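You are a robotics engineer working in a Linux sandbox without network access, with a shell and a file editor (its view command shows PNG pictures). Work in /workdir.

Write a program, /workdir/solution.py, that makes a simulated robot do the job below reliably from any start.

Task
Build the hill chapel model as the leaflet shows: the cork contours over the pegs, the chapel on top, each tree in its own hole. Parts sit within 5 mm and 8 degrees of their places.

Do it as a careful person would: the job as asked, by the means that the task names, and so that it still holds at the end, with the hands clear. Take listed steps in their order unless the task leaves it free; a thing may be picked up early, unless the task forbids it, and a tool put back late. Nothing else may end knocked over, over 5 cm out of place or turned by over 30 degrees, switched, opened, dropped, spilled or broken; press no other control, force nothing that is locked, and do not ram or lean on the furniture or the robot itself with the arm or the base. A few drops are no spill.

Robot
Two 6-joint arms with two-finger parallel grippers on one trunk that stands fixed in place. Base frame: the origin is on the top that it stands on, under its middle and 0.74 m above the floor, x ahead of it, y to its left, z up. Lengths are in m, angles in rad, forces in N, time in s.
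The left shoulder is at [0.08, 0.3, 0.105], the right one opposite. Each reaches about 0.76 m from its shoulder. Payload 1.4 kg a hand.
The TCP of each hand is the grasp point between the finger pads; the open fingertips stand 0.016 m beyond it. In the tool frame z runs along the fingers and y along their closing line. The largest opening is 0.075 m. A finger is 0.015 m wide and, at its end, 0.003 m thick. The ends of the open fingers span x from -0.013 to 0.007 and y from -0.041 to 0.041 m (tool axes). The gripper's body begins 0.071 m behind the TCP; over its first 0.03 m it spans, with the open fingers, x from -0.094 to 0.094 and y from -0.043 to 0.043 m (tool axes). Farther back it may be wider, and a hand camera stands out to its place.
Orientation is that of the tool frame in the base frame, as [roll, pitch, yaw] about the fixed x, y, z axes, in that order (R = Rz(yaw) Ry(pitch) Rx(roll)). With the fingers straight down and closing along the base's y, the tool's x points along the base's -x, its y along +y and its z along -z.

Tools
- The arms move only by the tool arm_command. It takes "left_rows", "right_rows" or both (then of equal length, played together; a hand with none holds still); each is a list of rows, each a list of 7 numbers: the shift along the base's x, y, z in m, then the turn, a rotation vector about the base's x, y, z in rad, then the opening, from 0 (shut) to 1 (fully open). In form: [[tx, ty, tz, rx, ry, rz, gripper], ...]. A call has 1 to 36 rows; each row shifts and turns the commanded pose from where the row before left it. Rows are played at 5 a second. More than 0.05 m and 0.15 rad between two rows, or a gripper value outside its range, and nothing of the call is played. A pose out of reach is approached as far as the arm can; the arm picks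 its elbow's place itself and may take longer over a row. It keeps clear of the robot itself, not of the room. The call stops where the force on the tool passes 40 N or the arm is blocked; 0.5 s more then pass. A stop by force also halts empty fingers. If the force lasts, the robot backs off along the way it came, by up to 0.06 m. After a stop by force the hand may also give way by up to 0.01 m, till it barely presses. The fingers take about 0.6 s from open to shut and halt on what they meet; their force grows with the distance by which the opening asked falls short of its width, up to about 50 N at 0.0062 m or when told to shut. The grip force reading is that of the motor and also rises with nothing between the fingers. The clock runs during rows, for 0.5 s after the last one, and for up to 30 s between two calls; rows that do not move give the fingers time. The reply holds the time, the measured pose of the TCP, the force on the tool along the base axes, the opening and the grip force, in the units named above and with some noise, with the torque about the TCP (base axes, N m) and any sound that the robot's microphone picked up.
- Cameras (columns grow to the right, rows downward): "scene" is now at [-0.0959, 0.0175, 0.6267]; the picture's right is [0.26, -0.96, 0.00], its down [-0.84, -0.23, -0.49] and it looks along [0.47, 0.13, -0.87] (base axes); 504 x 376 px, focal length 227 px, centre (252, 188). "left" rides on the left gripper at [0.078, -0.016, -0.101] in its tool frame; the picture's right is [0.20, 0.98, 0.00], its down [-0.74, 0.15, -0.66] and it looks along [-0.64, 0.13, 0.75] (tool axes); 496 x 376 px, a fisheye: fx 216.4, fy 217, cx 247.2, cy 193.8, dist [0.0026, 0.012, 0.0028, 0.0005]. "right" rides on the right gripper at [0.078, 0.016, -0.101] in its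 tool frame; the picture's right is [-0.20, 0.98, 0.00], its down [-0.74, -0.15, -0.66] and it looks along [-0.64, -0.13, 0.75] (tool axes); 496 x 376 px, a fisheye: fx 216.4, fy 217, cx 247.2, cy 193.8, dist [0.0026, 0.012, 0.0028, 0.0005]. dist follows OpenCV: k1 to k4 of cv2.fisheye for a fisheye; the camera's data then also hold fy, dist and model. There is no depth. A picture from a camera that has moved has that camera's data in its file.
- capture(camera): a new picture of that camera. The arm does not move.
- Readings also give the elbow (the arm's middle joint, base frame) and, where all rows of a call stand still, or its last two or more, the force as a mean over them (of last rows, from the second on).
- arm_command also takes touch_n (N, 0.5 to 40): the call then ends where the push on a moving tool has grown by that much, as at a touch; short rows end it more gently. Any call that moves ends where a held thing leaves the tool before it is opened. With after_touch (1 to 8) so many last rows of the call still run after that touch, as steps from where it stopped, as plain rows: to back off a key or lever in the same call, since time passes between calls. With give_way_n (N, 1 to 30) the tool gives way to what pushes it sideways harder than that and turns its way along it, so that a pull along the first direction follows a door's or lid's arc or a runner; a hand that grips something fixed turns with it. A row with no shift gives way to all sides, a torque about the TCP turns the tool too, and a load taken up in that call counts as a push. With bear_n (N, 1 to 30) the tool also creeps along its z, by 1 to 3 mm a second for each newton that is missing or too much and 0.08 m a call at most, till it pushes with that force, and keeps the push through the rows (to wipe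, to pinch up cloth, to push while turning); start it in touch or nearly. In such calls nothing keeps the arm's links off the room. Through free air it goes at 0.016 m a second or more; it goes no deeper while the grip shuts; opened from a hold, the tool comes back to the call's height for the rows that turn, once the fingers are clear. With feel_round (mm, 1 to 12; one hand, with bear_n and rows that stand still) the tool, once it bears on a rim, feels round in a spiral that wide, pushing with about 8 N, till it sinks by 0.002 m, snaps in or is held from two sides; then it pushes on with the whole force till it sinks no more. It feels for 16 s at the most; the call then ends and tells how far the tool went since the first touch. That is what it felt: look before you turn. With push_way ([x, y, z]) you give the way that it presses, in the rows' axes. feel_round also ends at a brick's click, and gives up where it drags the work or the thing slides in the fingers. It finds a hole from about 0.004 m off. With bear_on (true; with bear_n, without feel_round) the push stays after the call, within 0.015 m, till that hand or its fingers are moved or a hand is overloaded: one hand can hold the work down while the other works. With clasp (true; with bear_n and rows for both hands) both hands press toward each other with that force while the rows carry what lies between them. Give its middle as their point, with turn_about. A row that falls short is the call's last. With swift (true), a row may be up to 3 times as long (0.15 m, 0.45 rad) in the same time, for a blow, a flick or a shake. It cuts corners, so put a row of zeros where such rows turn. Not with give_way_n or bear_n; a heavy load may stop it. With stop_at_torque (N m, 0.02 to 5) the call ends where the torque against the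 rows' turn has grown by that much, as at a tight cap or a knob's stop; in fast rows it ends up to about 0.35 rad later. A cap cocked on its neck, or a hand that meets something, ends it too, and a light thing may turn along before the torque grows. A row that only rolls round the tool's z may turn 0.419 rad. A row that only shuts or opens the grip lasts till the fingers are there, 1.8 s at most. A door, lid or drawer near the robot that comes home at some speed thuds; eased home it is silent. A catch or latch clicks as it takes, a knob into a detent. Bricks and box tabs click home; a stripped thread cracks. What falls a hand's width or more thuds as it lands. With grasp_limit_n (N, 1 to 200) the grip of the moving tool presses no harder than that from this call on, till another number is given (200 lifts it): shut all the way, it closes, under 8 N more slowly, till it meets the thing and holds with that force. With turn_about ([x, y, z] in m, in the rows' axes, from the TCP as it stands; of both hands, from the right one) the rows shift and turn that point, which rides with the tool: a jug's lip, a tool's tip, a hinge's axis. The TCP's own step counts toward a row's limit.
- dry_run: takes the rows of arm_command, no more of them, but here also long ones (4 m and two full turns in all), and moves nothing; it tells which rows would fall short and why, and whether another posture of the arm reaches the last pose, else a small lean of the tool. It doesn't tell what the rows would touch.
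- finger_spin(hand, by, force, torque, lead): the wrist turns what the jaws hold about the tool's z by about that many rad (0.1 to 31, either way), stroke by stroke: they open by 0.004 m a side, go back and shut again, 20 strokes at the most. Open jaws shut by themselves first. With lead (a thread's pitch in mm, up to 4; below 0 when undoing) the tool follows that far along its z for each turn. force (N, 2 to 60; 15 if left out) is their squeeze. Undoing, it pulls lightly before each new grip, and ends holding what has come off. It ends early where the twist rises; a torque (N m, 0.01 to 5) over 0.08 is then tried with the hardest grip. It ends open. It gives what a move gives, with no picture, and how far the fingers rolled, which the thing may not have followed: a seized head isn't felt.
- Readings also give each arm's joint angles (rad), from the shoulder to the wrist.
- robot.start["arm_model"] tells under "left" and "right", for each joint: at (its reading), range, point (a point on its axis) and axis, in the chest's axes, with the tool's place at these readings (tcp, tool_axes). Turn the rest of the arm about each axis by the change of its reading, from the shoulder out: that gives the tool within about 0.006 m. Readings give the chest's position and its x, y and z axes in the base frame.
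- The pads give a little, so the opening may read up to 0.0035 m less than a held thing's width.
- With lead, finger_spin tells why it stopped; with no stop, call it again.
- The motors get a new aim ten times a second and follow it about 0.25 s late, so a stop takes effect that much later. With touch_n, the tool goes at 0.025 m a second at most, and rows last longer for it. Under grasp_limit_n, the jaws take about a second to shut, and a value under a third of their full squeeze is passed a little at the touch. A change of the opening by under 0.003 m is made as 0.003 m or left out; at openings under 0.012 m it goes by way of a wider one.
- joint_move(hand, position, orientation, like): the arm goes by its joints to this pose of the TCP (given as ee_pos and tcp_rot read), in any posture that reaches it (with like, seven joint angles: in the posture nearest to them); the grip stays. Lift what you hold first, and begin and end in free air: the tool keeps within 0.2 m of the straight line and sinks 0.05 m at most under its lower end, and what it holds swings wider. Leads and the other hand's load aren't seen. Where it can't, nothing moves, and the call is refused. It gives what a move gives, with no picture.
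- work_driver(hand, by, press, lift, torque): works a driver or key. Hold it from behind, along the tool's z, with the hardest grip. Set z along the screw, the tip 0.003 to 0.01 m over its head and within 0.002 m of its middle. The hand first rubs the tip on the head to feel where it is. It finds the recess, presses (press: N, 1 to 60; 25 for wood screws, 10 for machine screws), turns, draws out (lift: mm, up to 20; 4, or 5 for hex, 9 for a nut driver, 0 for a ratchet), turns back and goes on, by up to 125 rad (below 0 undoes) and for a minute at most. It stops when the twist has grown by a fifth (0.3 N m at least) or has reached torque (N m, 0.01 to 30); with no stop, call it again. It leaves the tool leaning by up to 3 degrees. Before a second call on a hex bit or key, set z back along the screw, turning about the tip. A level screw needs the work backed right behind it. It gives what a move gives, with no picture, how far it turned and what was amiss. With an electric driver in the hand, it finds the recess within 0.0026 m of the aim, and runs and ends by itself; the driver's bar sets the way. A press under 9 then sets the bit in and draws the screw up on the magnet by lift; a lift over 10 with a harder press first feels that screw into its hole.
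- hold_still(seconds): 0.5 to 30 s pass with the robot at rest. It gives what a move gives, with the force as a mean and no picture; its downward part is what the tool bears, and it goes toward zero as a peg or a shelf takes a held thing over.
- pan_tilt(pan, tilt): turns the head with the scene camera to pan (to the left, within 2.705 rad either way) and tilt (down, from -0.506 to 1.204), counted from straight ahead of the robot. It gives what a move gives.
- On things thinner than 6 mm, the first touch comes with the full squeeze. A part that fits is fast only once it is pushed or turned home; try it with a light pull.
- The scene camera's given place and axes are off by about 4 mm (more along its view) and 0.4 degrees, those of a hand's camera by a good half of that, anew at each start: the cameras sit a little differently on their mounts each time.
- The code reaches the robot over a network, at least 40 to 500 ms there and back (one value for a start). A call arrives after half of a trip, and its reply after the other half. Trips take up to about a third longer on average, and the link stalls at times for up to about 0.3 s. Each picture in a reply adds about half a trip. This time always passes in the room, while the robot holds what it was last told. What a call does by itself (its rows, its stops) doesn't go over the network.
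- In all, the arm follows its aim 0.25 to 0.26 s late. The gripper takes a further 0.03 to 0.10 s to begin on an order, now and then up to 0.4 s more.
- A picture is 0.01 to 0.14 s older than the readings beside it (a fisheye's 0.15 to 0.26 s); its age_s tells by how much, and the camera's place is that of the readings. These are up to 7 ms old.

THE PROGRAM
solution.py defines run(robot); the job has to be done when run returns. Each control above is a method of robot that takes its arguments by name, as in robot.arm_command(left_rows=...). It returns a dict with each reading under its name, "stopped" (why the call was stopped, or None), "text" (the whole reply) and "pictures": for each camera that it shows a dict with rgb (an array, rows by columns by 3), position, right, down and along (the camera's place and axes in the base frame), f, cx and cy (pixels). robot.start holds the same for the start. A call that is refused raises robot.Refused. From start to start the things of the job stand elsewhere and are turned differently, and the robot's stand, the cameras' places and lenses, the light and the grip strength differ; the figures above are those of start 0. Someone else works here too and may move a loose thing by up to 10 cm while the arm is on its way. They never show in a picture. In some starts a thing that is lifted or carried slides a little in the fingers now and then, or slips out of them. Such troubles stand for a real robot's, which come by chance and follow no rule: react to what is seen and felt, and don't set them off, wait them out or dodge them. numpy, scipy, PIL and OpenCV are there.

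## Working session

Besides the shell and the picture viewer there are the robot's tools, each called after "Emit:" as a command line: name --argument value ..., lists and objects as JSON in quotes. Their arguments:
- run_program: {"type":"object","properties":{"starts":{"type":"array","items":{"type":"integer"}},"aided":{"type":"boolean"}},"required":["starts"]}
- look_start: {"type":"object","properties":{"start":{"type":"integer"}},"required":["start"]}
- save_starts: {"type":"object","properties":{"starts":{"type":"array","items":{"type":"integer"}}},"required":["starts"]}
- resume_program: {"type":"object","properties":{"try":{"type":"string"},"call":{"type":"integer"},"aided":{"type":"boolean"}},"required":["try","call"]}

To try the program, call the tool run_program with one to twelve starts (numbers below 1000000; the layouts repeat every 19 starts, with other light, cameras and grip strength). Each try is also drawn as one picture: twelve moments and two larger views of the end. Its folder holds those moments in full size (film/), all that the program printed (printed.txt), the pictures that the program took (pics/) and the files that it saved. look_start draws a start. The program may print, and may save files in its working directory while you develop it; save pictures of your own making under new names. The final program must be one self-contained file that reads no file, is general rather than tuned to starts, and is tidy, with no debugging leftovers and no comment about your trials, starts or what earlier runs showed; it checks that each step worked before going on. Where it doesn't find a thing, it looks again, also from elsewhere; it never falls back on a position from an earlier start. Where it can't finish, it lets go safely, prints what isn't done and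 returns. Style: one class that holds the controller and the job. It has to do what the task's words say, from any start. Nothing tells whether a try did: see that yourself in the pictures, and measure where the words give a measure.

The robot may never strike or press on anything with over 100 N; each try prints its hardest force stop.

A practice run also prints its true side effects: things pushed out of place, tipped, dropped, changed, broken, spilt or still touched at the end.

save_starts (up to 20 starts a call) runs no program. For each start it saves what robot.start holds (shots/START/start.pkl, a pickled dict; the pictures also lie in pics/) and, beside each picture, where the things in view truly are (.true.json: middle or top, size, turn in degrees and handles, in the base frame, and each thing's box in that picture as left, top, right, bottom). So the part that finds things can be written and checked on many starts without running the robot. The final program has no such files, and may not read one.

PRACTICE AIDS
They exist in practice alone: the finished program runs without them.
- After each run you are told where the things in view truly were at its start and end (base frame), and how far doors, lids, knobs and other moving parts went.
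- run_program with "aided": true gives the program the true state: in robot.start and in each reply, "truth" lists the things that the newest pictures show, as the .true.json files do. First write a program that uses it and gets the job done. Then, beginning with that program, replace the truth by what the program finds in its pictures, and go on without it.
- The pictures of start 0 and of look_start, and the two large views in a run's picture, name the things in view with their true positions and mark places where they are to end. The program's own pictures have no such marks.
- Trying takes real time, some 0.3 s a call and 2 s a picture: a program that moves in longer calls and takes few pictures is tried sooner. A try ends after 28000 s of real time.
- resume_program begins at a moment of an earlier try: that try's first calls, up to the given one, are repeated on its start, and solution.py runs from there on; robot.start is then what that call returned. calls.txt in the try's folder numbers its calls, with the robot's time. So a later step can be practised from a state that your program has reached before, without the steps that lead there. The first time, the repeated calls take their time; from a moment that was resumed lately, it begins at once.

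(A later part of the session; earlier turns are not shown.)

```bash
cd /workdir/src; wc -l *.py; cat mk.sh; cat a_geom.py
```

```text
   289 a_geom.py
   292 b_see.py
   128 c_parts.py
   219 d_class.py
   117 dbg.py
   155 e_move.py
   228 e_plan.py
     5 ed.py
    25 ev.py
   280 f_job.py
    13 m.py
     7 t1.py
    32 t10.py
    16 t11.py
    14 t12.py
    25 t13.py
    27 t14.py
    13 t15.py
    19 t16.py
    19 t17.py
    16 t18.py
    17 t19.py
    21 t2.py
    40 t20.py
     9 t3.py
    20 t4.py
     7 t5.py
    27 t6.py
    14 t7.py
    23 t8.py
    26 t9.py
    65 t_fake.py
    11 t_scene.py
    85 tools.py
    24 x1.py
    10 x2.py
    26 x3.py
    23 x4.py
  2387 total
#!/bin/bash
cd /workdir/src; cat [a-f]_*.py dbg.py $1 > /workdir/solution.py; python3 -m py_compile /workdir/solution.py
"""Build the hill chapel model: contours over the pegs, the chapel on top, trees in their holes.

The edges of modelled shapes are matched in every picture, and one Kalman filter turns them into the
poses of all things and the errors of the arms and cameras. Each part is then planned, picked, lined
up by sight, pushed home and checked. Lengths are in m, angles in rad; poses are 4 x 4 matrices.
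"""
from itertools import permutations, product, takewhile
from types import SimpleNamespace as Record

import cv2
import numpy as np
from scipy.spatial import ConvexHull
from scipy.spatial.transform import Rotation

# ---------------------------------------------------------------------------------- rigid motions

X, Y, Z = np.eye(3)
norm = np.linalg.norm


def pose(rotation=np.eye(3), position=(0, 0, 0)):
    T = np.zeros(np.broadcast_shapes(np.shape(rotation)[:-2], np.shape(position)[:-1]) + (4, 4))
    T[..., :3, :3], T[..., :3, 3], T[..., 3, 3] = rotation, position, 1
    return T


def shift(x=0.0, y=0.0, z=0.0):
    return pose(position=np.stack(np.broadcast_arrays(x, y, z), -1))


def skew(v):
    return np.cross(np.eye(3), v)


def spin(axis, angle):
    """Turn(s) about a unit axis through the origin."""
    angle, K = np.asarray(angle, float)[..., None, None], skew(axis)
    return pose(np.eye(3) + np.sin(angle) * K + (1 - np.cos(angle)) * (K @ K))


def inverse(T):
    back = np.swapaxes(T[..., :3, :3], -1, -2)
    return pose(back, -(back @ T[..., :3, 3:])[..., 0])


def apply(T, points):
    return points @ np.swapaxes(T[..., :3, :3], -1, -2) + T[..., None, :3, 3]


def nudged(T, step):
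    """T shifted by step[:3] and turned about its own origin by the rotation vector step[3:6]."""
    return pose(cv2.Rodrigues(np.asarray(step[3:6], float))[0] @ T[:3, :3], T[:3, 3] + step[:3])


def between(A, B):
    """The step with which nudged takes A to B."""
    return np.r_[B[:3, 3] - A[:3, 3], Rotation.from_matrix(B[:3, :3] @ A[:3, :3].T).as_rotvec()]


def lever(axes, point):
    """Turns a step along the given axes about a point into a twist about the base's origin."""
    return np.block([[axes, skew(point) @ axes], [np.zeros((3, 3)), axes]])


# ------------------------------------------------------------------------------------------- arms

SIDES = {"left": 1, "right": -1}
JOINTS = [((0, 0, 0), Z), ((0.02, 0, 0.105), Y), ((0, 0, 0.264), Y), ((0.245, 0, 0.06), Y),
          ((0.074, 0, 0), Z), ((0, 0, 0), X)]
FLANGE = spin(Y, np.pi / 2) @ shift(0.044, 0, 0.1663)
LOWEST = np.array([-1.9, -0.35, 0.45, -1.52, -1.52, -2.04])
HIGHEST = np.array([1.9, 2.04, 3.04, 1.52, 1.52, 2.04])
MASSES = [(1, (0, 0, 0.132), 1.47), (2, (0.12, 0, 0.03), 0.98), (3, (0, 0, 0), 0.47),
          (4, (0, 0, 0), 0.4), (6, (-0.04, 0, -0.09), 0.7)]
FINGERS_DOWN = pose(np.diag([-1.0, 1.0, -1.0]))
FULL_OPENING = 0.075


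def links(q):
    """Poses of the six links and of the tool in the frame of the arm's foot."""
    T, frames = np.eye(4), []
    for (offset, axis), angle in zip(JOINTS, np.moveaxis(q - [0, 0, np.pi / 2, 0, 0, 0], -1, 0)):
        T = T @ shift(*offset) @ spin(axis, angle)
        frames.append(T)
    return np.stack(frames + [T @ FLANGE], -3)


def joint_angles(T):
    """Joint angles for tool poses in the foot's frame; too far a pose gives too straight an elbow."""
    wrist = T @ inverse(FLANGE)
    x, y, z = np.moveaxis(wrist[..., :3, 3], -1, 0)
    yaw = np.arctan2(y, x)
    M = spin(Z, -yaw) @ wrist
    pitch = np.arctan2(-M[..., 2, 0], M[..., 0, 0])
    out, up = np.hypot(x, y) - 0.02 - 0.074 * np.cos(pitch), z - 0.105 + 0.074 * np.sin(pitch)
    upper, fore, kink = 0.264, np.hypot(0.245, 0.06), np.arctan2(0.06, 0.245)
    bend = np.arccos(np.clip((out ** 2 + up ** 2 - upper ** 2 - fore ** 2) / (2 * upper * fore), -1, 1))
    shoulder = np.arctan2(out, up) - np.arctan2(fore * np.sin(bend), upper + fore * np.cos(bend))
    elbow = bend + kink
    return np.stack([yaw, shoulder, elbow, pitch - shoulder - elbow + np.pi / 2,
                     np.arcsin(np.clip(M[..., 1, 0], -1, 1)), np.arctan2(-M[..., 1, 2], M[..., 1, 1])], -1)


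def leeway(q):
    """How far the joint nearest to its limit is from it."""
    return np.minimum(q - LOWEST, HIGHEST - q).min(-1)


def joint_twists(frames):
    axes = np.array([T[:3, :3] @ axis for T, (_, axis) in zip(frames, JOINTS)])
    return np.hstack([np.cross(frames[:6, :3, 3], axes), axes]).T


def gravity_torques(q):
    frames = links(q)
    twists, torques = joint_twists(frames), np.zeros(6)
    for link, centre, mass in MASSES:
        rise = twists[2] + np.cross(twists[3:].T, apply(frames[link], np.array([centre])))[:, 2]
        torques[:link + 1] += 9.81 * mass * rise[:link + 1]
    return torques


def friction_lags(q):
    """How far each joint stays behind its aim; it grows with the load."""
    return np.array([4, 2, 4, 7, 6, 5.5]) / 1000 + 0.0013 * abs(gravity_torques(q))


# ----------------------------------------------------------------------------------------- shapes

# Colours of upward faces beside the table's: ln(red / green), ln(blue / green), ln(green).
COLOURS = {"table": (0, 0, 0), "felt": (-0.01, -0.36, 0), "wood": (0.37, -0.62, 0.15),
           "cork": (0.39, -0.55, 0.25), "white": (0.14, -0.19, 0.65), "stone": (0.13, -0.17, 0.5),
           "slate": (0.1, -0.1, -0.15), "copper": (-0.28, -0.23, 0.2), "spruce": (-0.18, -0.42, -0.35),
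           "birch": (0.33, -1.05, 0.25), "bark": (0.3, -0.4, -0.4), "dark": (0.1, -0.12, -0.45),
           "grey": (0.1, -0.12, -0.1), "paper": (0.14, -0.17, 0.85), "floor": (0.14, -0.18, -0.1),
           "glass": (0.15, -0.2, -1)}


def oblong(width, depth, z, x=0.0, y=0.0):
    return np.array([(-1, -1, 0), (1, -1, 0), (1, 1, 0), (-1, 1, 0)]) * (width / 2, depth / 2, 0) + (x, y, z)


def circle(radius, z, x=0.0, y=0.0, corners=16):
    angles = np.linspace(0, 2 * np.pi, corners, endpoint=False)
    return np.c_[x + radius * np.cos(angles), y + radius * np.sin(angles), np.full(corners, z)]


def along(starts, ends, counts):
    """So many evenly spread points on each segment, and the segment of each."""
    segment = np.repeat(np.arange(len(starts)), counts)
    share = (np.arange(len(segment)) - np.repeat(np.cumsum(counts) - counts, counts) + 0.5) / counts[segment]
    return starts[segment] + (ends - starts)[segment] * share[:, None], segment


def loft(rings, colour="dark", holes=(), smooth=False):
    """A convex piece that is spanned by rings of corners, less its holes."""
    rings = np.array(rings, float)
    corners = rings.reshape(-1, 3)
    planes = ConvexHull(corners).equations
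    planes = planes[np.unique(planes.round(5), axis=0, return_index=True)[1]]
    starts, ends = [corners], [np.roll(rings, -1, 1).reshape(-1, 3)]
    if rings.shape[1] == 4:
        starts.append(rings[:-1].reshape(-1, 3))
        ends.append(rings[1:].reshape(-1, 3))
    middle = (corners.min(0) + corners.max(0)) / 2
    return Record(rings=rings, planes=planes, walls=planes[abs(planes[:, 2]) < 0.9], colour=colour,
                  holes=holes, smooth=smooth, starts=np.vstack(starts), ends=np.vstack(ends),
                  middle=middle, radius=norm(corners - middle, axis=1).max())


def box(xs, ys, zs, colour="dark"):
    return loft([oblong(np.ptp(xs), np.ptp(ys), z, np.mean(xs), np.mean(ys)) for z in zs], colour)


def moved(piece, T):
    return loft(apply(T, piece.rings), piece.colour, [moved(hole, T) for hole in piece.holes], piece.smooth)


def peg(width, depth, bottom, top, x=0.0, taper=0.0028):
    return loft([oblong(width, depth, bottom, x), oblong(width, depth, top - taper, x),
                 oblong(width - 0.0032, depth - 0.0032, top, x)], "wood")


def shape(*pieces, slack=0.00025):
    """A rigid set of pieces. slack: how far its true edges may lie from these; None: don't match them."""
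    corners = np.vstack([piece.rings.reshape(-1, 3) for piece in pieces])
    middle = (corners.min(0) + corners.max(0)) / 2
    radius = norm(corners - middle, axis=1).max()
    edged = [part for piece in pieces for part in (piece, *piece.holes)]
    starts, ends = np.vstack([p.starts for p in edged]), np.vstack([p.ends for p in edged])
    counts = norm(ends - starts, axis=1) // np.clip(radius / 12, 0.004, 0.012)
    dots = np.vstack([corners, along(starts, ends, counts.astype(int))[0]])
    return Record(pieces=pieces, corners=corners, dots=dots, middle=middle, radius=radius, slack=slack)


LAYER, BOARD_TOP, PEG_TOP = 0.01, 0.03, 0.092
SQUARE_PEG, WIDE_PEG, WINDOW = -0.0225, 0.0255, (0.027, 0.032)
TREE_HOLES = {"largest": [("spruce", 0.139, -0.0248), ("birch", 0.0486, -0.0857)],
              "large": [("spruce", 0.1124, 0.0126), ("spruce", 0.0881, -0.0502), ("birch", -0.0183, -0.0614)]}
RACK_ROW = {"spruce 1": -0.094, "birch 1": -0.047, "spruce 2": 0.0, "spruce 3": 0.047, "birch 2": 0.094}
# Each outline is an ellipse (middle, size) whose radius is scaled by a Fourier series (in 1/1000).
OUTLINES = {
    "largest": ((0.04, -0.02), (0.221, 0.148), (1011.6, -21.4, 26.5, -4.2, 1.5, 26, 37.2, -8.8, 0.9, 20.8, -10.1, 0, 1.8)),
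    "large": ((0.033, -0.013), (0.193, 0.124), (1023.1, -36, 16.9, -2.1, 2.2, 19.3, 29.8, -22.7, -1.2, 18.3, -8.4, -1.2, 1.3)),
    "medium": ((0.023, -0.007), (0.165, 0.1), (1033.5, -17.7, 0.9, -2.2, 0.7, 14.7, 22.9, -35.4, -0.9, 14.3, -6.2, -0.4, 0.4)),
    "small": ((0.016, -0.003), (0.14, 0.078), (1053, -6.6, 0.6, -0.6, 0.1, 10.2, 15.5, -47, 0.1, 10.2, -4.5, 0.3, 0.3)),
    "smallest": ((0.013, 0.0), (0.12, 0.054), (1053.4, -25.4, 0.7, 1.3, 0.3, 2.8, 7.8, -56.4, -0.4, 8.7, -2.8, -0.2, 0.4))}
WINDOWED = list(OUTLINES)[:-1]


def contour_shape(name):
    middle, size, series = OUTLINES[name]
    angles = np.linspace(0, 2 * np.pi, 48, endpoint=False)
    waves = [np.ones(48)] + [wave(k * angles) for k in range(1, 7) for wave in (np.cos, np.sin)]
    outline = middle + np.c_[np.cos(angles), np.sin(angles)] * size * (np.dot(series, waves) / 2000)[:, None]
    cuts = [(0.0108, 0.0108, SQUARE_PEG), (0.0168, 0.0108, WIDE_PEG)] + [(*WINDOW, 0)] * (name in WINDOWED)
    holes = [loft([oblong(width, depth, z, x) for z in (0, LAYER)]) for width, depth, x in cuts]
    holes += [loft([circle(0.0028, z, x, y, 10) for z in (0, LAYER)]) for _, x, y in TREE_HOLES.get(name, [])]
    return shape(loft([np.c_[outline, np.full(48, z)] for z in (0, LAYER)], "cork", holes))


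def tree_shape(kind, heights, radii):
    """Heights and radii of the crown in mm."""
    crown = [circle(radius / 990, z / 1000) for z, radius in zip(heights, radii)]
    trunk = [circle(0.0025, z) for z in (0, heights[0] / 2000, heights[0] / 1000 + 0.001)]
    return shape(loft(crown, kind, smooth=True), loft(trunk, "bark", smooth=True))


def finger_shape(side):
    """Sections in mm: z, x of the back, x of the front, thickness."""
    sections = [(16, -4, 6, 2.9), (8, -11.8, 6.7, 3.9), (-2, -19.9, 6.6, 5.7), (-12, -26.3, 6.7, 7.4),
                (-24, -37, 6.8, 12.2), (-36, -52, 6.7, 17.4), (-48, -75, 7, 26), (-60, -94, 7, 26)]
    rings = np.array([[(back, 0, z), (front, 0, z), (front, side * thick, z), (back, side * thick * 0.8, z)]
                      for z, back, front, thick in sections]) / 1000
    return shape(loft(rings[:4]), loft(rings[3:6]), loft(rings[5:]), slack=0.0008)


def hand_shape(side):
    sides = (-0.016 * side - 0.017, -0.016 * side + 0.017)
    camera = [[(x, y, z) for x, z in ((0.091, -0.091), (0.105, -0.108), (0.08, -0.131), (0.066, -0.113))] for y in sides]
    return shape(box((-0.094, 0.008), (-0.044, 0.044), (-0.1, -0.06)), box((-0.08, -0.008), (-0.036, 0.036), (-0.2, -0.1)),
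                 loft(camera), box((-0.01, 0.08), sides, (-0.145, -0.118)), slack=None)


SHAPES = {name: contour_shape(name) for name in OUTLINES}
SHAPES.update(
    baseboard=shape(loft([oblong(0.25, 0.176, z, 0.0378, -0.0182) for z in (0, BOARD_TOP)], "felt"),
                    peg(0.01, 0.01, BOARD_TOP, PEG_TOP, SQUARE_PEG), peg(0.016, 0.01, BOARD_TOP, PEG_TOP, WIDE_PEG)),
    nave=shape(loft([oblong(0.061, 0.03, 0), oblong(0.0636, 0.033, 0.0015), oblong(0.0636, 0.033, 0.026)], "stone"),
               loft([oblong(0.065, 0.034, 0.026), oblong(0.065, 0.0001, 0.044)], "slate"),
               *[loft([oblong(0.0058, 0.0332, z, x) for z in (0.009, 0.022)], "glass") for x in (-0.0216, -0.0072, 0.0072, 0.0216)]),
    tower=shape(loft([oblong(0.028, 0.028, z) for z in (0, 0.058)], "white"), peg(0.01, 0.01, 0.058, 0.066, taper=0.0015),
                *[loft([oblong(*size, z) for z in (0.04, 0.052)], "glass") for size in ((0.006, 0.0282), (0.0282, 0.006))]),
    spire=shape(loft([oblong(0.028, 0.028, 0), oblong(0.028, 0.028, 0.0109), oblong(0.0017, 0.0017, 0.05)], "copper")),
    spruce=tree_shape("spruce", (23.8, 25.4, 28.5, 32.9, 42, 52, 58, 64.3), (4, 9.9, 10.05, 10.15, 7.85, 5.2, 3.25, 1.1)),
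    birch=tree_shape("birch", (23.2, 24.8, 28, 33.6, 39.8, 44.4, 48, 50), (3.9, 8.9, 10.5, 11, 10.9, 9.3, 7, 3.4)),
    rack=shape(box((-0.1104, 0.1104), (-0.013, 0.013), (0, 0.02), "grey")),
    leaflet=shape(loft([oblong(0.424, 0.19, 0, 0, -0.003), oblong(0.424, 0.002, 0.265, 0, 0.052)], "paper"), slack=0.004))
FINGERS = {side: finger_shape(side) for side in (1, -1)}
HANDS = {side: hand_shape(side) for side in (1, -1)}
LINK_SHAPES = [shape(box((-0.042, 0.058), (-0.045, 0.045), (0, 0.14)), slack=None),
               shape(box((-0.035, 0.035), (-0.04, 0.04), (0, 0.2)), box((-0.042, 0.042), (-0.052, 0.052), (0.17, 0.31)), slack=None),
               shape(box((0, 0.28), (-0.036, 0.036), (0.02, 0.095)), slack=None),
               shape(box((0, 0.105), (-0.036, 0.036), (-0.04, 0.07)), slack=None)]
STAND = shape(loft([circle(0.05, 0), circle(0.05, 0.02)]), loft([oblong(0.068, 0.068, 0), oblong(0.06, 0.06, 0.5, -0.11)]),
              *[box((0.02, 0.1), (y - 0.105, y + 0.105), (0, 0.004)) for y in (-0.3, 0.3)], slack=None)


def distance(body, points):
    """A lower bound of how far points in a shape's frame lie outside it."""
    nearest = np.full(points.shape[:-1], np.inf)
    for piece in body.pieces:
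        outside = (points @ piece.planes[:, :3].T + piece.planes[:, 3]).max(-1)
        for hole in piece.holes:
            outside = np.maximum(outside, -(points @ hole.walls[:, :3].T + hole.walls[:, 3]).max(-1))
        nearest = np.minimum(nearest, outside)
    return nearest


def gap(a, poses_a, b, poses_b, enough):
    """The gap between two shapes for each pair of their poses, up to enough."""
    relative = inverse(poses_b) @ poses_a
    gaps = np.full(len(relative), enough)
    near = np.flatnonzero(distance(b, apply(relative, a.middle[None])[:, 0]) < a.radius + enough)
    for one, other, T in ((a, b, relative[near]), (b, a, inverse(relative[near]))) if len(near) else ():
        dots = apply(T, one.dots)
        close = ((dots > other.corners.min(0) - enough) & (dots < other.corners.max(0) + enough)).all(-1)
        np.minimum.at(gaps, near[np.nonzero(close)[0]], distance(other, dots[close]))
    return gaps
```

```bash
cd /workdir/src; cat b_see.py c_parts.py
```

```text
# --------------------------------------------------------------------------------------- pictures

GAMMA, SHADING = 1.8, 0.35
CONTRAST = np.array([[0.2, 0.2, 0.2], [0.7, -0.7, 0], [0.4, 0.4, -0.8]])
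PAINT = {name: 100 * np.exp(green + np.array([red - 0.11, 0, blue + 0.08])) for name, (red, blue, green) in COLOURS.items()}


def given_pose(data):
    axes = np.array([data["right"], data["down"], data["along"]]).T
    return pose(Rotation.from_matrix(axes).as_matrix(), data["position"])


def picture(data, table=None):
    """A picture with its lens. T is the camera's pose, blockers are the solids in front of it, and
    table marks the cells of the grid that lie on the table."""
    rgb = np.asarray(data["rgb"], np.float32)
    return Record(rgb=rgb, light=cv2.GaussianBlur((rgb / 255) ** GAMMA, (0, 0), 0.5), T=given_pose(data),
                  focal=np.array([data["f"], data.get("fy", data["f"])]), centre=np.array([data["cx"], data["cy"]]),
                  fisheye=np.array(data["dist"]) if data.get("model") == "fisheye" else None,
                  blockers=[], table=table)


def bulge(pic, angle):
    return np.polyval(np.r_[pic.fisheye[::-1], 1], angle ** 2)


def project(pic, points):
    P = (points - pic.T[:3, 3]) @ pic.T[:3, :3]
    if pic.fisheye is None:
        return P[..., :2] / np.maximum(P[..., 2:], 1e-3) * pic.focal + pic.centre
    radius = np.hypot(P[..., 0], P[..., 1]) + 1e-12
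    angle = np.arctan2(radius, P[..., 2])
    return P[..., :2] * (angle * bulge(pic, angle) / radius)[..., None] * pic.focal + pic.centre


def rays(pic, pixels):
    flat = (pixels - pic.centre) / pic.focal
    radius = norm(flat, axis=-1, keepdims=True) + 1e-12
    angle = np.arctan(radius) if pic.fisheye is None else radius
    for _ in range(0 if pic.fisheye is None else 5):
        angle = radius / bulge(pic, angle)
    return np.concatenate([flat * np.sin(angle) / radius, np.cos(angle)], -1) @ pic.T[:3, :3].T


def ground(eye, directions):
    """Where rays meet the table's plane."""
    return eye + directions * (eye[2] / np.maximum(-directions[..., 2:], 1e-3))


def in_frame(pic, pixels):
    inside = ((pixels > 3) & (pixels < np.array(pic.rgb.shape[1::-1]) - 4)).all(-1)
    return inside if pic.fisheye is None else inside & (norm(pixels - pic.centre, axis=-1) < 236)


def lookup(image, pixels, how=cv2.INTER_CUBIC):
    return cv2.remap(image, pixels.astype(np.float32), None, how, borderMode=cv2.BORDER_REPLICATE)


def crossing(piece, origin, directions):
    """Where rays enter and leave a convex piece, and through which planes."""
    slopes = directions @ piece.planes[:, :3].T
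    slopes[abs(slopes) < 1e-9] = 1e-9
    hits = -(piece.planes[:, :3] @ origin + piece.planes[:, 3]) / slopes
    enter, leave = np.where(slopes < 0, hits, -np.inf), np.where(slopes > 0, hits, np.inf)
    return enter.max(1), leave.min(1), enter.argmax(1), leave.argmin(1)


def cast(solids, eye, directions):
    """Depth and colour of the first solid that each ray meets (infinite and the table's for none)."""
    depth, colour = np.full(len(directions), np.inf), np.tile(PAINT["table"], (len(directions), 1))
    for solid in solids:
        axes = solid.T[:3, :3]
        origin, local = (eye - solid.T[:3, 3]) @ axes, directions @ axes
        for piece in solid.shape.pieces:
            toward = piece.middle - origin
            ahead = local @ toward
            near = np.flatnonzero((toward @ toward - ahead ** 2 < piece.radius ** 2) & (ahead > -piece.radius))
            if not len(near):
                continue
            enter, leave, face, _ = crossing(piece, origin, local[near])
            shade = 0.62 + 0.38 * np.maximum(piece.planes[face, :3] @ axes[2], 0)
            for hole in piece.holes:
                hit = np.flatnonzero(enter < leave)
                into, out_of = crossing(hole, origin, local[near[hit]])[:2]
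                through = (into <= enter[hit] + 1e-5) & (enter[hit] < out_of)
                enter[hit[through]], shade[hit[through]] = out_of[through], 0.4
            first = (enter < leave) & (enter > 0.012) & (enter < depth[near])
            depth[near[first]] = enter[first]
            colour[near[first]] = PAINT[piece.colour] * shade[first, None]
    return depth, colour


def outline_segments(piece, eye):
    """The edges of a piece; of a round one, its silhouette as seen from eye."""
    if not piece.smooth:
        return piece.starts, piece.ends
    corners, ahead = piece.rings.reshape(-1, 3), piece.middle - eye
    flat = (corners - eye) / ((corners - eye) @ ahead)[:, None] @ np.linalg.svd(ahead[None])[2][1:].T
    rim = corners[cv2.convexHull(flat.astype(np.float32), returnPoints=False).ravel()]
    return rim, np.roll(rim, -1, 0)


def expected_edges(pic, targets, blockers):
    """Points on the edges that the targets should show, with the change of colour across each."""
    eye, solids, starts, ends, owners = pic.T[:3, 3], targets + blockers, [], [], []
    for number, solid in enumerate(targets):
        local_eye = apply(inverse(solid.T), eye[None])[0]
        for part in [part for piece in solid.shape.pieces for part in (piece, *piece.holes)]:
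            a, b = outline_segments(part, local_eye)
            starts.append(apply(solid.T, a))
            ends.append(apply(solid.T, b))
            owners += [number] * len(a)
    starts, ends = np.vstack(starts), np.vstack(ends)
    lengths = norm(project(pic, starts) - project(pic, ends), axis=1)
    points, segment = along(starts, ends, np.clip(lengths // 3 + (lengths > 1), 0, 60).astype(int))
    pixels, ranges = project(pic, points), norm(points - eye, axis=1)
    keep = np.flatnonzero(in_frame(pic, pixels))
    keep = keep[cast(solids, eye, (points - eye)[keep] / ranges[keep, None])[0] > ranges[keep] - 0.0012]
    points, segment, pixels, ranges = points[keep], segment[keep], pixels[keep], ranges[keep]
    motion = np.stack([project(pic, points + 1e-6 * axis) - pixels for axis in (X, Y, Z)], -1) * 1e6
    across = (motion @ (ends - starts)[segment, :, None])[:, ::-1, 0] * (-1, 1)
    across /= norm(across, axis=1, keepdims=True) + 1e-12
    beside = pixels + np.array([-2, -0.6, 0.6, 2])[:, None, None] * across
    directions = rays(pic, beside.reshape(-1, 2))
    depth, colours = cast(solids, eye, directions)
    if pic.table is not None:
        colours[np.isinf(depth) & ~pic.table[cells_at(ground(eye, directions))]] = PAINT["floor"]
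    colours = colours.reshape(4, -1, 3) @ CONTRAST.T
    before, step, after = np.diff(colours, axis=0)
    strength, owner = norm(step, axis=1), np.array(owners, int)[segment]
    clean = (strength > 7) & (norm(before, axis=1) + norm(after, axis=1) < 0.6 * strength)
    slope = (across[:, None] @ motion)[:, 0]
    slack = np.array([solid.shape.slack for solid in targets])[owner]
    edges = dict(pixel=pixels, across=across, step=step, strength=strength, owner=owner, shading=SHADING * colours[..., 0].max(0),
                 twist=np.c_[slope, np.cross(points, slope)], noise=np.hypot(0.35, slack * pic.focal[0] / ranges))
    return Record(**{key: values[clean] for key, values in edges.items()})


def seen_edges(pic, edges, reach):
    """How many pixels across from each expected edge point a like edge lies, and how clear it is."""
    if not len(reach):
        return np.zeros(0), np.zeros(0)
    offsets, row = np.arange(-reach.max() - 1.5, reach.max() + 1.6, 0.5), np.arange(len(reach))
    lines = edges.pixel[:, None] + offsets[:, None] * edges.across[:, None]
    sideways = edges.across[:, None, ::-1] * (1, -1)
    light = np.maximum(sum(lookup(pic.light, lines + k * sideways) for k in (-1, 0, 1)) / 3, 1e-4)
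    profile = 255 * light ** (1 / GAMMA) @ CONTRAST.T
    steps, offsets = profile[:, 4:] - profile[:, :-4], offsets[2:-2]
    step, strength, shading = edges.step[:, None], edges.strength[:, None], edges.shading[:, None, None]
    shaded = step + np.clip(steps - step, -shading, shading) * X
    likeness = np.maximum((steps * step).sum(2) / strength, (steps * shaded).sum(2) / np.maximum(norm(shaded, axis=2), 0.5 * strength))
    quality = np.maximum(likeness, 0) ** 2 / (norm(steps, axis=2) + 1e-6)
    away = offsets[1:-1] / reach[:, None]
    peaks = (likeness[:, 1:-1] >= likeness[:, :-2]) & (likeness[:, 1:-1] > likeness[:, 2:]) & (abs(away) <= 1)
    votes = peaks * np.minimum(quality[:, 1:-1], 0.8 * strength) * np.exp(-0.5 * away ** 2)
    best = votes.argmax(1) + 1
    quality = quality[row, best] * (votes.max(1) > 0)
    # Blur is symmetric in linear light, so the edge's place is refined there.
    steps = light[:, 4:] - light[:, :-4]
    rise = (steps @ (steps[row, best] / light[row, best + 2])[:, :, None])[..., 0]
    for _ in range(2):
        uphill = 1 * (rise[row, best + 1] > rise[row, best]) - (rise[row, best - 1] > rise[row, best])
        best = np.clip(best + uphill, 1, len(offsets) - 2)
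    a, b, c = rise[row, best - 1], rise[row, best], rise[row, best + 1]
    found = offsets[best] + np.clip(0.25 * (a - c) / np.minimum(a - 2 * b + c, -1e-9), -0.5, 0.5)
    return found, np.minimum(quality / 12, 1) * (quality > np.maximum(2.5, 0.15 * edges.strength))


def robust_step(rows, errors, clarity, noise, reach, prior, start):
    """A Kalman step that ignores outliers; rows and errors were taken at the offset start.

    Gives the pull (prior @ pull is the new offset), the information and the errors that remain."""
    errors, step = errors + rows @ start, start
    for share in np.geomspace(0.5, 0.12, 6):
        outlier = (errors - rows @ step) / np.maximum(1.5 * noise, share * reach)
        weights = clarity / ((1 + outlier ** 2) * np.maximum(noise, reach / 6)) ** 2
        information = rows.T @ (rows * weights[:, None])
        pull = np.linalg.solve(np.eye(len(prior)) + information @ prior, rows.T @ (weights * errors))
        step = prior @ pull
    return pull, information, errors - rows @ step


def agreement(edges, errors, clarity, count):
    """For each of count owners, how many of its edge points were found and how many were expected."""
    weight = np.minimum(edges.strength / 20, 1)
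    found = (clarity > 0) & (abs(errors) < np.minimum(2 * edges.noise, 3))
    return np.bincount(edges.owner, weight * found, count), np.bincount(edges.owner, weight, count)


def fit_alone(body, T, sigmas, pics):
    """Fit one shape to pictures with known cameras: its pose and its edge points found and expected."""
    start, prior = T, np.diag(np.square(sigmas))
    for span in (2.0, 1.2, 0.7, 0.35, 0):
        parts = []
        for pic in pics:
            edges = expected_edges(pic, [Record(shape=body, T=T)], pic.blockers)
            rows = edges.twist @ lever(np.eye(3), T[:3, 3])
            reach = np.clip(span * norm(rows * sigmas, axis=1), 2, 24)
            edges.noise += 0.2
            parts.append((rows, *seen_edges(pic, edges, reach), edges.noise, reach, edges.strength, edges.owner))
        rows, errors, clarity, noise, reach, strength, owner = map(np.concatenate, zip(*parts))
        pull, _, errors = robust_step(rows, errors, clarity, noise, reach, prior, between(start, T))
        T = nudged(start, prior @ pull)
    found, expected = agreement(Record(strength=strength, noise=noise, owner=owner), errors, clarity, 1)
    return T, found[0], expected[0]


# ---------------------------------------------------------------------------------- finding things

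CELL = 0.004
GRID = np.stack(np.meshgrid(np.arange(0, 1.0, CELL), np.arange(-0.7, 0.9, CELL), indexing="ij"), -1)


def prepare_search(pic, known):
    """Note where a picture shows none of the known solids, and how its colours differ from the table's."""
    pixels = np.stack(np.meshgrid(*map(np.arange, pic.rgb.shape[1::-1])), -1)[::2, ::2]
    eye, directions = pic.T[:3, 3], rays(pic, pixels)
    free = np.isinf(cast(known, eye, directions.reshape(-1, 3))[0]).reshape(pixels.shape[:2]) & in_frame(pic, pixels)
    pic.free = cv2.erode(np.float32(free), np.ones((3, 3)))
    red, green, blue = np.log(cv2.GaussianBlur(pic.rgb, (0, 0), 0.7) + 2).transpose(2, 0, 1)
    tones = np.stack([red - green, blue - green, green], -1)
    near = free & (norm(ground(eye, directions) - (0.35, 0.1, 0), axis=-1) < 0.5)
    bare = tones[::2, ::2][near if near.sum() > 200 else in_frame(pic, pixels)]
    blueness = bare[:, 1] - bare[:, 0]
    pic.tones = tones - np.median(bare[blueness >= np.percentile(blueness, 60)], 0)


def colour_maps(pics, colour, grid, z):
    """How far the pictures show a colour, and how far the table's, at the grid's points at height z."""
    def odds(tones, name):
        mean = np.array(COLOURS[name]) - (0, 0, 0.15 * (name != "table"))
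        return np.exp(-0.5 * (((tones - mean) / np.r_[0.045 + 0.2 * abs(mean[:2]), 0.4]) ** 2).sum(-1))

    points, total, weights = np.dstack([grid, np.full(grid.shape[:2], z)]), 0, 1e-6
    for pic in pics:
        pixels, ranges = project(pic, points), norm(points - pic.T[:3, 3], axis=-1)
        tones = lookup(pic.tones, pixels, cv2.INTER_LINEAR)
        weight = in_frame(pic, pixels) * lookup(pic.free, pixels / 2, cv2.INTER_NEAREST) / ranges ** 2
        both = np.array([odds(tones, colour), odds(tones, "table")])
        total, weights = total + weight * both / (both.sum(0) + 0.03), weights + weight
    return np.float32(total / weights)


def table_cells(pics):
    """The cells of the grid that lie on the table, and those of them that are seen to be bare."""
    bare = cv2.erode(np.uint8(colour_maps(pics, "floor", GRID, 0)[1] > 0.6), np.ones((5, 5)))
    _, patches, sizes, _ = cv2.connectedComponentsWithStats(bare)
    bare &= sizes[patches, cv2.CC_STAT_AREA] > 0.03 * bare.sum()
    cells = np.argwhere(bare)[:, ::-1].astype(np.int32)
    outline = cv2.fillConvexPoly(np.zeros_like(bare), cv2.convexHull(cells), 1) if len(cells) else bare + 1
    return [cv2.dilate(mask, np.ones((5, 5))) > 0 for mask in (outline, bare)]


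def cells_at(points):
    """The index of the grid's cells under points."""
    cells = np.clip(np.round((points[..., :2] - GRID[0, 0]) / CELL).astype(int), 0, np.array(GRID.shape[:2]) - 1)
    return cells[..., 0], cells[..., 1]


def likely_poses(body, rest, turns, pics, allowed, count):
    """The poses (rest, turned and shifted to allowed cells) whose level sections match the colours best."""
    crop = tuple(slice(max(cells.min() - int(body.radius / CELL), 0), cells.max() + int(body.radius / CELL))
                 for cells in np.nonzero(allowed))
    grid, allowed = GRID[crop], allowed[crop]
    heights = apply(rest, body.corners)[:, 2]
    size = int((norm(apply(rest, body.corners)[:, :2], axis=1).max() + 0.016) / CELL)
    cells = np.stack(np.meshgrid(*[np.arange(-size, size + 1) * CELL] * 2, indexing="ij"), -1)
    shares = (0.9,) if np.ptp(heights) < 0.015 else (0.02, 0.08) if np.ptp(heights) > 0.2 else (0.15, 0.28, 0.45, 0.6)
    sections = []
    for z in heights.min() + np.ptp(heights) * np.array(shares):
        points = apply(inverse(rest), np.dstack([cells, np.full(cells.shape[:2], z)]))
        for colour in {piece.colour for piece in body.pieces} - {"wood", "bark", "glass"}:
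            outside = distance(Record(pieces=[p for p in body.pieces if p.colour == colour]), points)
            inside, ring = outside < 0.0005, (outside > 0.002) & (outside < 0.012)
            if inside.sum() > 6:
                kernel = (inside / inside.sum() - ring / ring.sum()).astype(np.float32)
                sections.append((np.subtract(*colour_maps(pics, colour, grid, z)), kernel))
    peaks = []
    for yaw in turns:
        warp = cv2.getRotationMatrix2D((size, size), np.degrees(yaw), 1)
        score = sum(cv2.filter2D(colours, -1, cv2.warpAffine(kernel, warp, kernel.shape), borderType=cv2.BORDER_CONSTANT)
                    for colours, kernel in sections) / len(sections)
        for cell in np.argwhere(allowed & (score > 0.2) & (score == cv2.dilate(score, np.ones((9, 9))))):
            peaks.append((score[tuple(cell)], *grid[tuple(cell)], yaw))
    chosen = []
    for _, x, y, yaw in sorted(peaks, reverse=True):
        rivals = [other for u, v, other in chosen if np.hypot(x - u, y - v) < 0.6 * body.radius]
        if len(chosen) < count and len(rivals) < 3 and all(np.cos(yaw - other) < 0.93 for other in rivals):
            chosen.append((x, y, yaw))
    return [shift(x, y) @ spin(Z, yaw) @ rest for x, y, yaw in chosen]


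# ------------------------------------------------------------------------------------------ parts

FOLDS = {"nave": 2, "tower": 4, "spire": 4, "spruce": 24, "birch": 24}
TREES = ("spruce", "birch")
TILTS = np.radians(np.arange(-30, 61, 5))


def stages():
    """The leaflet's steps. Each lists seats: the kind of part, its pose on the baseboard, and the
    height above that pose at which it first meets its peg or hole."""
    def seat(kind, x, y, z, mouth):
        return Record(name=f"{kind} at ({x:.3f}, {y:.3f})", kind=kind, T=shift(x, y, z), mouth=mouth, part=None)

    levels = {name: BOARD_TOP + LAYER * number for number, name in enumerate(OUTLINES)}
    summit = levels["smallest"] + LAYER
    return [*[[seat(name, 0, 0, z, PEG_TOP - z)] for name, z in levels.items()],
            [seat(kind, x, 0, summit, PEG_TOP - summit) for kind, x in (("nave", WIDE_PEG), ("tower", SQUARE_PEG))],
            [seat("spire", SQUARE_PEG, 0, summit + 0.058, 0.008)],
            [seat(kind, x, y, levels[name], LAYER) for name, holes in TREE_HOLES.items() for kind, x, y in holes]]


def likenesses(kind):
    """The turns that leave a part looking the same."""
    return spin(Z, np.linspace(0, 2 * np.pi, FOLDS.get(kind, 1), endpoint=False))


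def misfit(kind, T, goal):
    """The step from a goal to a part's pose T, but for turns that don't show."""
    step = min((between(goal @ turn, T) for turn in likenesses(kind)), key=lambda step: norm(step[3:]))
    return step * np.r_[np.ones(5), kind not in TREES]


def pinches(centre, heading, width, play, cost=0.0, pad=None, tilts=TILTS, roll=0.0):
    """Tool poses, from two sides and at all tilts, that pinch across heading at centre. pad is the
    tool's point that gets there; without it the fingertips go as low as the part's underside allows."""
    found = []
    for turn, tilt in product((heading, heading + np.pi), tilts):
        leaning = spin(Y, -tilt) @ FINGERS_DOWN @ spin(Z, roll)
        if pad is None:
            fingers = apply(leaning, np.vstack([finger.dots for finger in FINGERS.values()]))
            tips = fingers[fingers[:, 2] < fingers[:, 2].min() + 0.008]
            tool = shift(*-(tips.min(0) + tips.max(0))[:2] / 2, 0.002 - tips[:, 2].min()) @ leaning
        else:
            tool = leaning @ shift(*-np.array(pad))
        found.append((shift(*centre) @ spin(Z, turn) @ tool, width, min(play, (FULL_OPENING - width) / 2),
                      cost + 1.5 * (tilt - 0.25) ** 2))
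    return found


def grasp_table(grasps):
    return Record(**dict(zip(("T", "width", "play", "cost"), map(np.array, zip(*grasps)))))


def grasps_of(kind):
    """The ways to hold a part. A contour is pinched between its window and its rim."""
    if kind in OUTLINES:
        piece = SHAPES[kind].pieces[0]
        rim = along(piece.starts, piece.ends, np.full(len(piece.starts), 8))[0]
        places = [(1, 1, 0), (1, -1, 0), (0, -1, 0)] if kind in WINDOWED else [(1, 1, 0), (1, 1, 0.02), (1, 1, 0.036)]
        found = []
        for axis, sign, aside in places:
            strip = rim[abs(rim[:, 1 - axis] - aside) < 0.008, axis] * sign
            inner = WINDOW[axis] / 2 if kind in WINDOWED else strip.min()
            centre, width = np.eye(3)[axis] * sign * (strip.max() + inner) / 2 + aside * X, strip.max() - inner
            found += pinches(centre, (1 - axis) * np.pi / 2, width, 0.008, 0.5 * (width > 0.062) + 0.2 * (axis == 0) + 20 * aside)
    elif kind == "nave":
        found = [way for heading, width, cost in ((0, 0.033, 0), (np.pi / 2, 0.0636, 1))
                 for way in pinches((0, 0, 0.017), heading, width, 0.01, cost, (-0.003, 0, 0.006))]
    elif kind == "tower":
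        found = [way for heading in (0, np.pi / 2) for z, cost in ((0.044, 0), (0.052, 0.3))
                 for way in pinches((0, 0, z), heading, 0.028, 0.01, cost, (-0.002, 0, 0.008))]
    elif kind == "spire":
        found = [way for heading in (0, np.pi / 2) for way in pinches((0, 0, 0), heading, 0.028, 0.01)]
    else:
        z, width = (0.032, 0.02) if kind == "spruce" else (0.035, 0.022)
        found = pinches((0, 0, z), 0, width, 0.008, pad=(-0.002, 0, 0.0085))[:len(TILTS)]
    return grasp_table(found)


def pick_out(grasps, which):
    return Record(**{key: values[which] for key, values in vars(grasps).items()})


def rise(mouth):
    """How far a part is lifted to be clear of its place."""
    return max(mouth, 0.006) + 0.006


def backed_off(tool, lift, retreat):
    """A tool pose lifted, then drawn back halfway between straight up and along the fingers."""
    back = Z - tool[..., :3, 2]
    return pose(position=np.multiply.outer(lift, Z) + retreat * back / norm(back, axis=-1, keepdims=True)) @ tool


def towed(body, T):
    """Steps of a fingertip in a contour's window, by heading and length, and the poses that they drag it to."""
    ways, pace = spin(Z, np.radians(np.arange(0, 360, 15)))[:, :3, 0], 0.007
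    local = ways @ T[:3, :3]
    contacts, poses = local / abs(local[:, :2] * 2 / WINDOW).max(1)[:, None], [np.repeat(T[None], len(ways), 0)]
    for _ in range(27):
        pivots = apply(poses[-1], contacts[:, None])[:, 0]
        levers = (pivots - apply(poses[-1], body.middle[None])[:, 0]) * (1, 1, 0)
        turns = pace * np.cross(levers, ways)[:, 2] / (0.3 * body.radius ** 2 + (levers ** 2).sum(1))
        poses.append(pose(position=pivots + pace * ways) @ spin(Z, turns) @ pose(position=-pivots) @ poses[-1])
    # The fingertip crosses the window for one pace before it pulls.
    return ways[:, None] * pace * np.arange(4, 29, 3)[:, None], np.stack(poses[3::3], 1)


def cheapest(costs, count):
    """The flat indices of the lowest finite costs, count at most."""
    return np.argsort(costs, None)[:min(np.isfinite(costs).sum(), count)]


GRASPS = {kind: grasps_of(kind) for kind in [*OUTLINES, *FOLDS]}
HOOKS = grasp_table([way for heading, roll in product(np.radians(range(0, 180, 15)), np.radians(range(-90, 91, 45)))
                     for way in pinches((0, 0, 0.002), heading, 0, 0, tilts=np.radians((10, 25, 35, 43, 49, 54)), roll=roll)])
PRESSES = grasp_table(pinches((0, 0, LAYER), 0, 0.044, 0))
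FLAT = np.array([1, 1, 0, 0, 0, 1])
DRIFT = np.array([0.001, 0.001, 0.001, 0.0015, 0.0015, 0.0015])
STIFFNESS = np.array([80, 80, 80, 25, 10, 10])
JOLT = np.array([0.004, 0.004, 0.004, 0.06, 0.06, 0.06])
RETREAT, RELEASE = 0.055, 1.0
SCATTER = 0.002
SLIDE = np.array([0.0008, 0.0003, 0.0008, 0.008, 0.03, 0.012])
SNUG = np.array([0.0003, 0.0003, 0.00005, 0.0005, 0.0005, 0.008])
BOUNDS = np.array([0.003, 0.003, 0.0025, 0.06, 0.06, 0.07])
```

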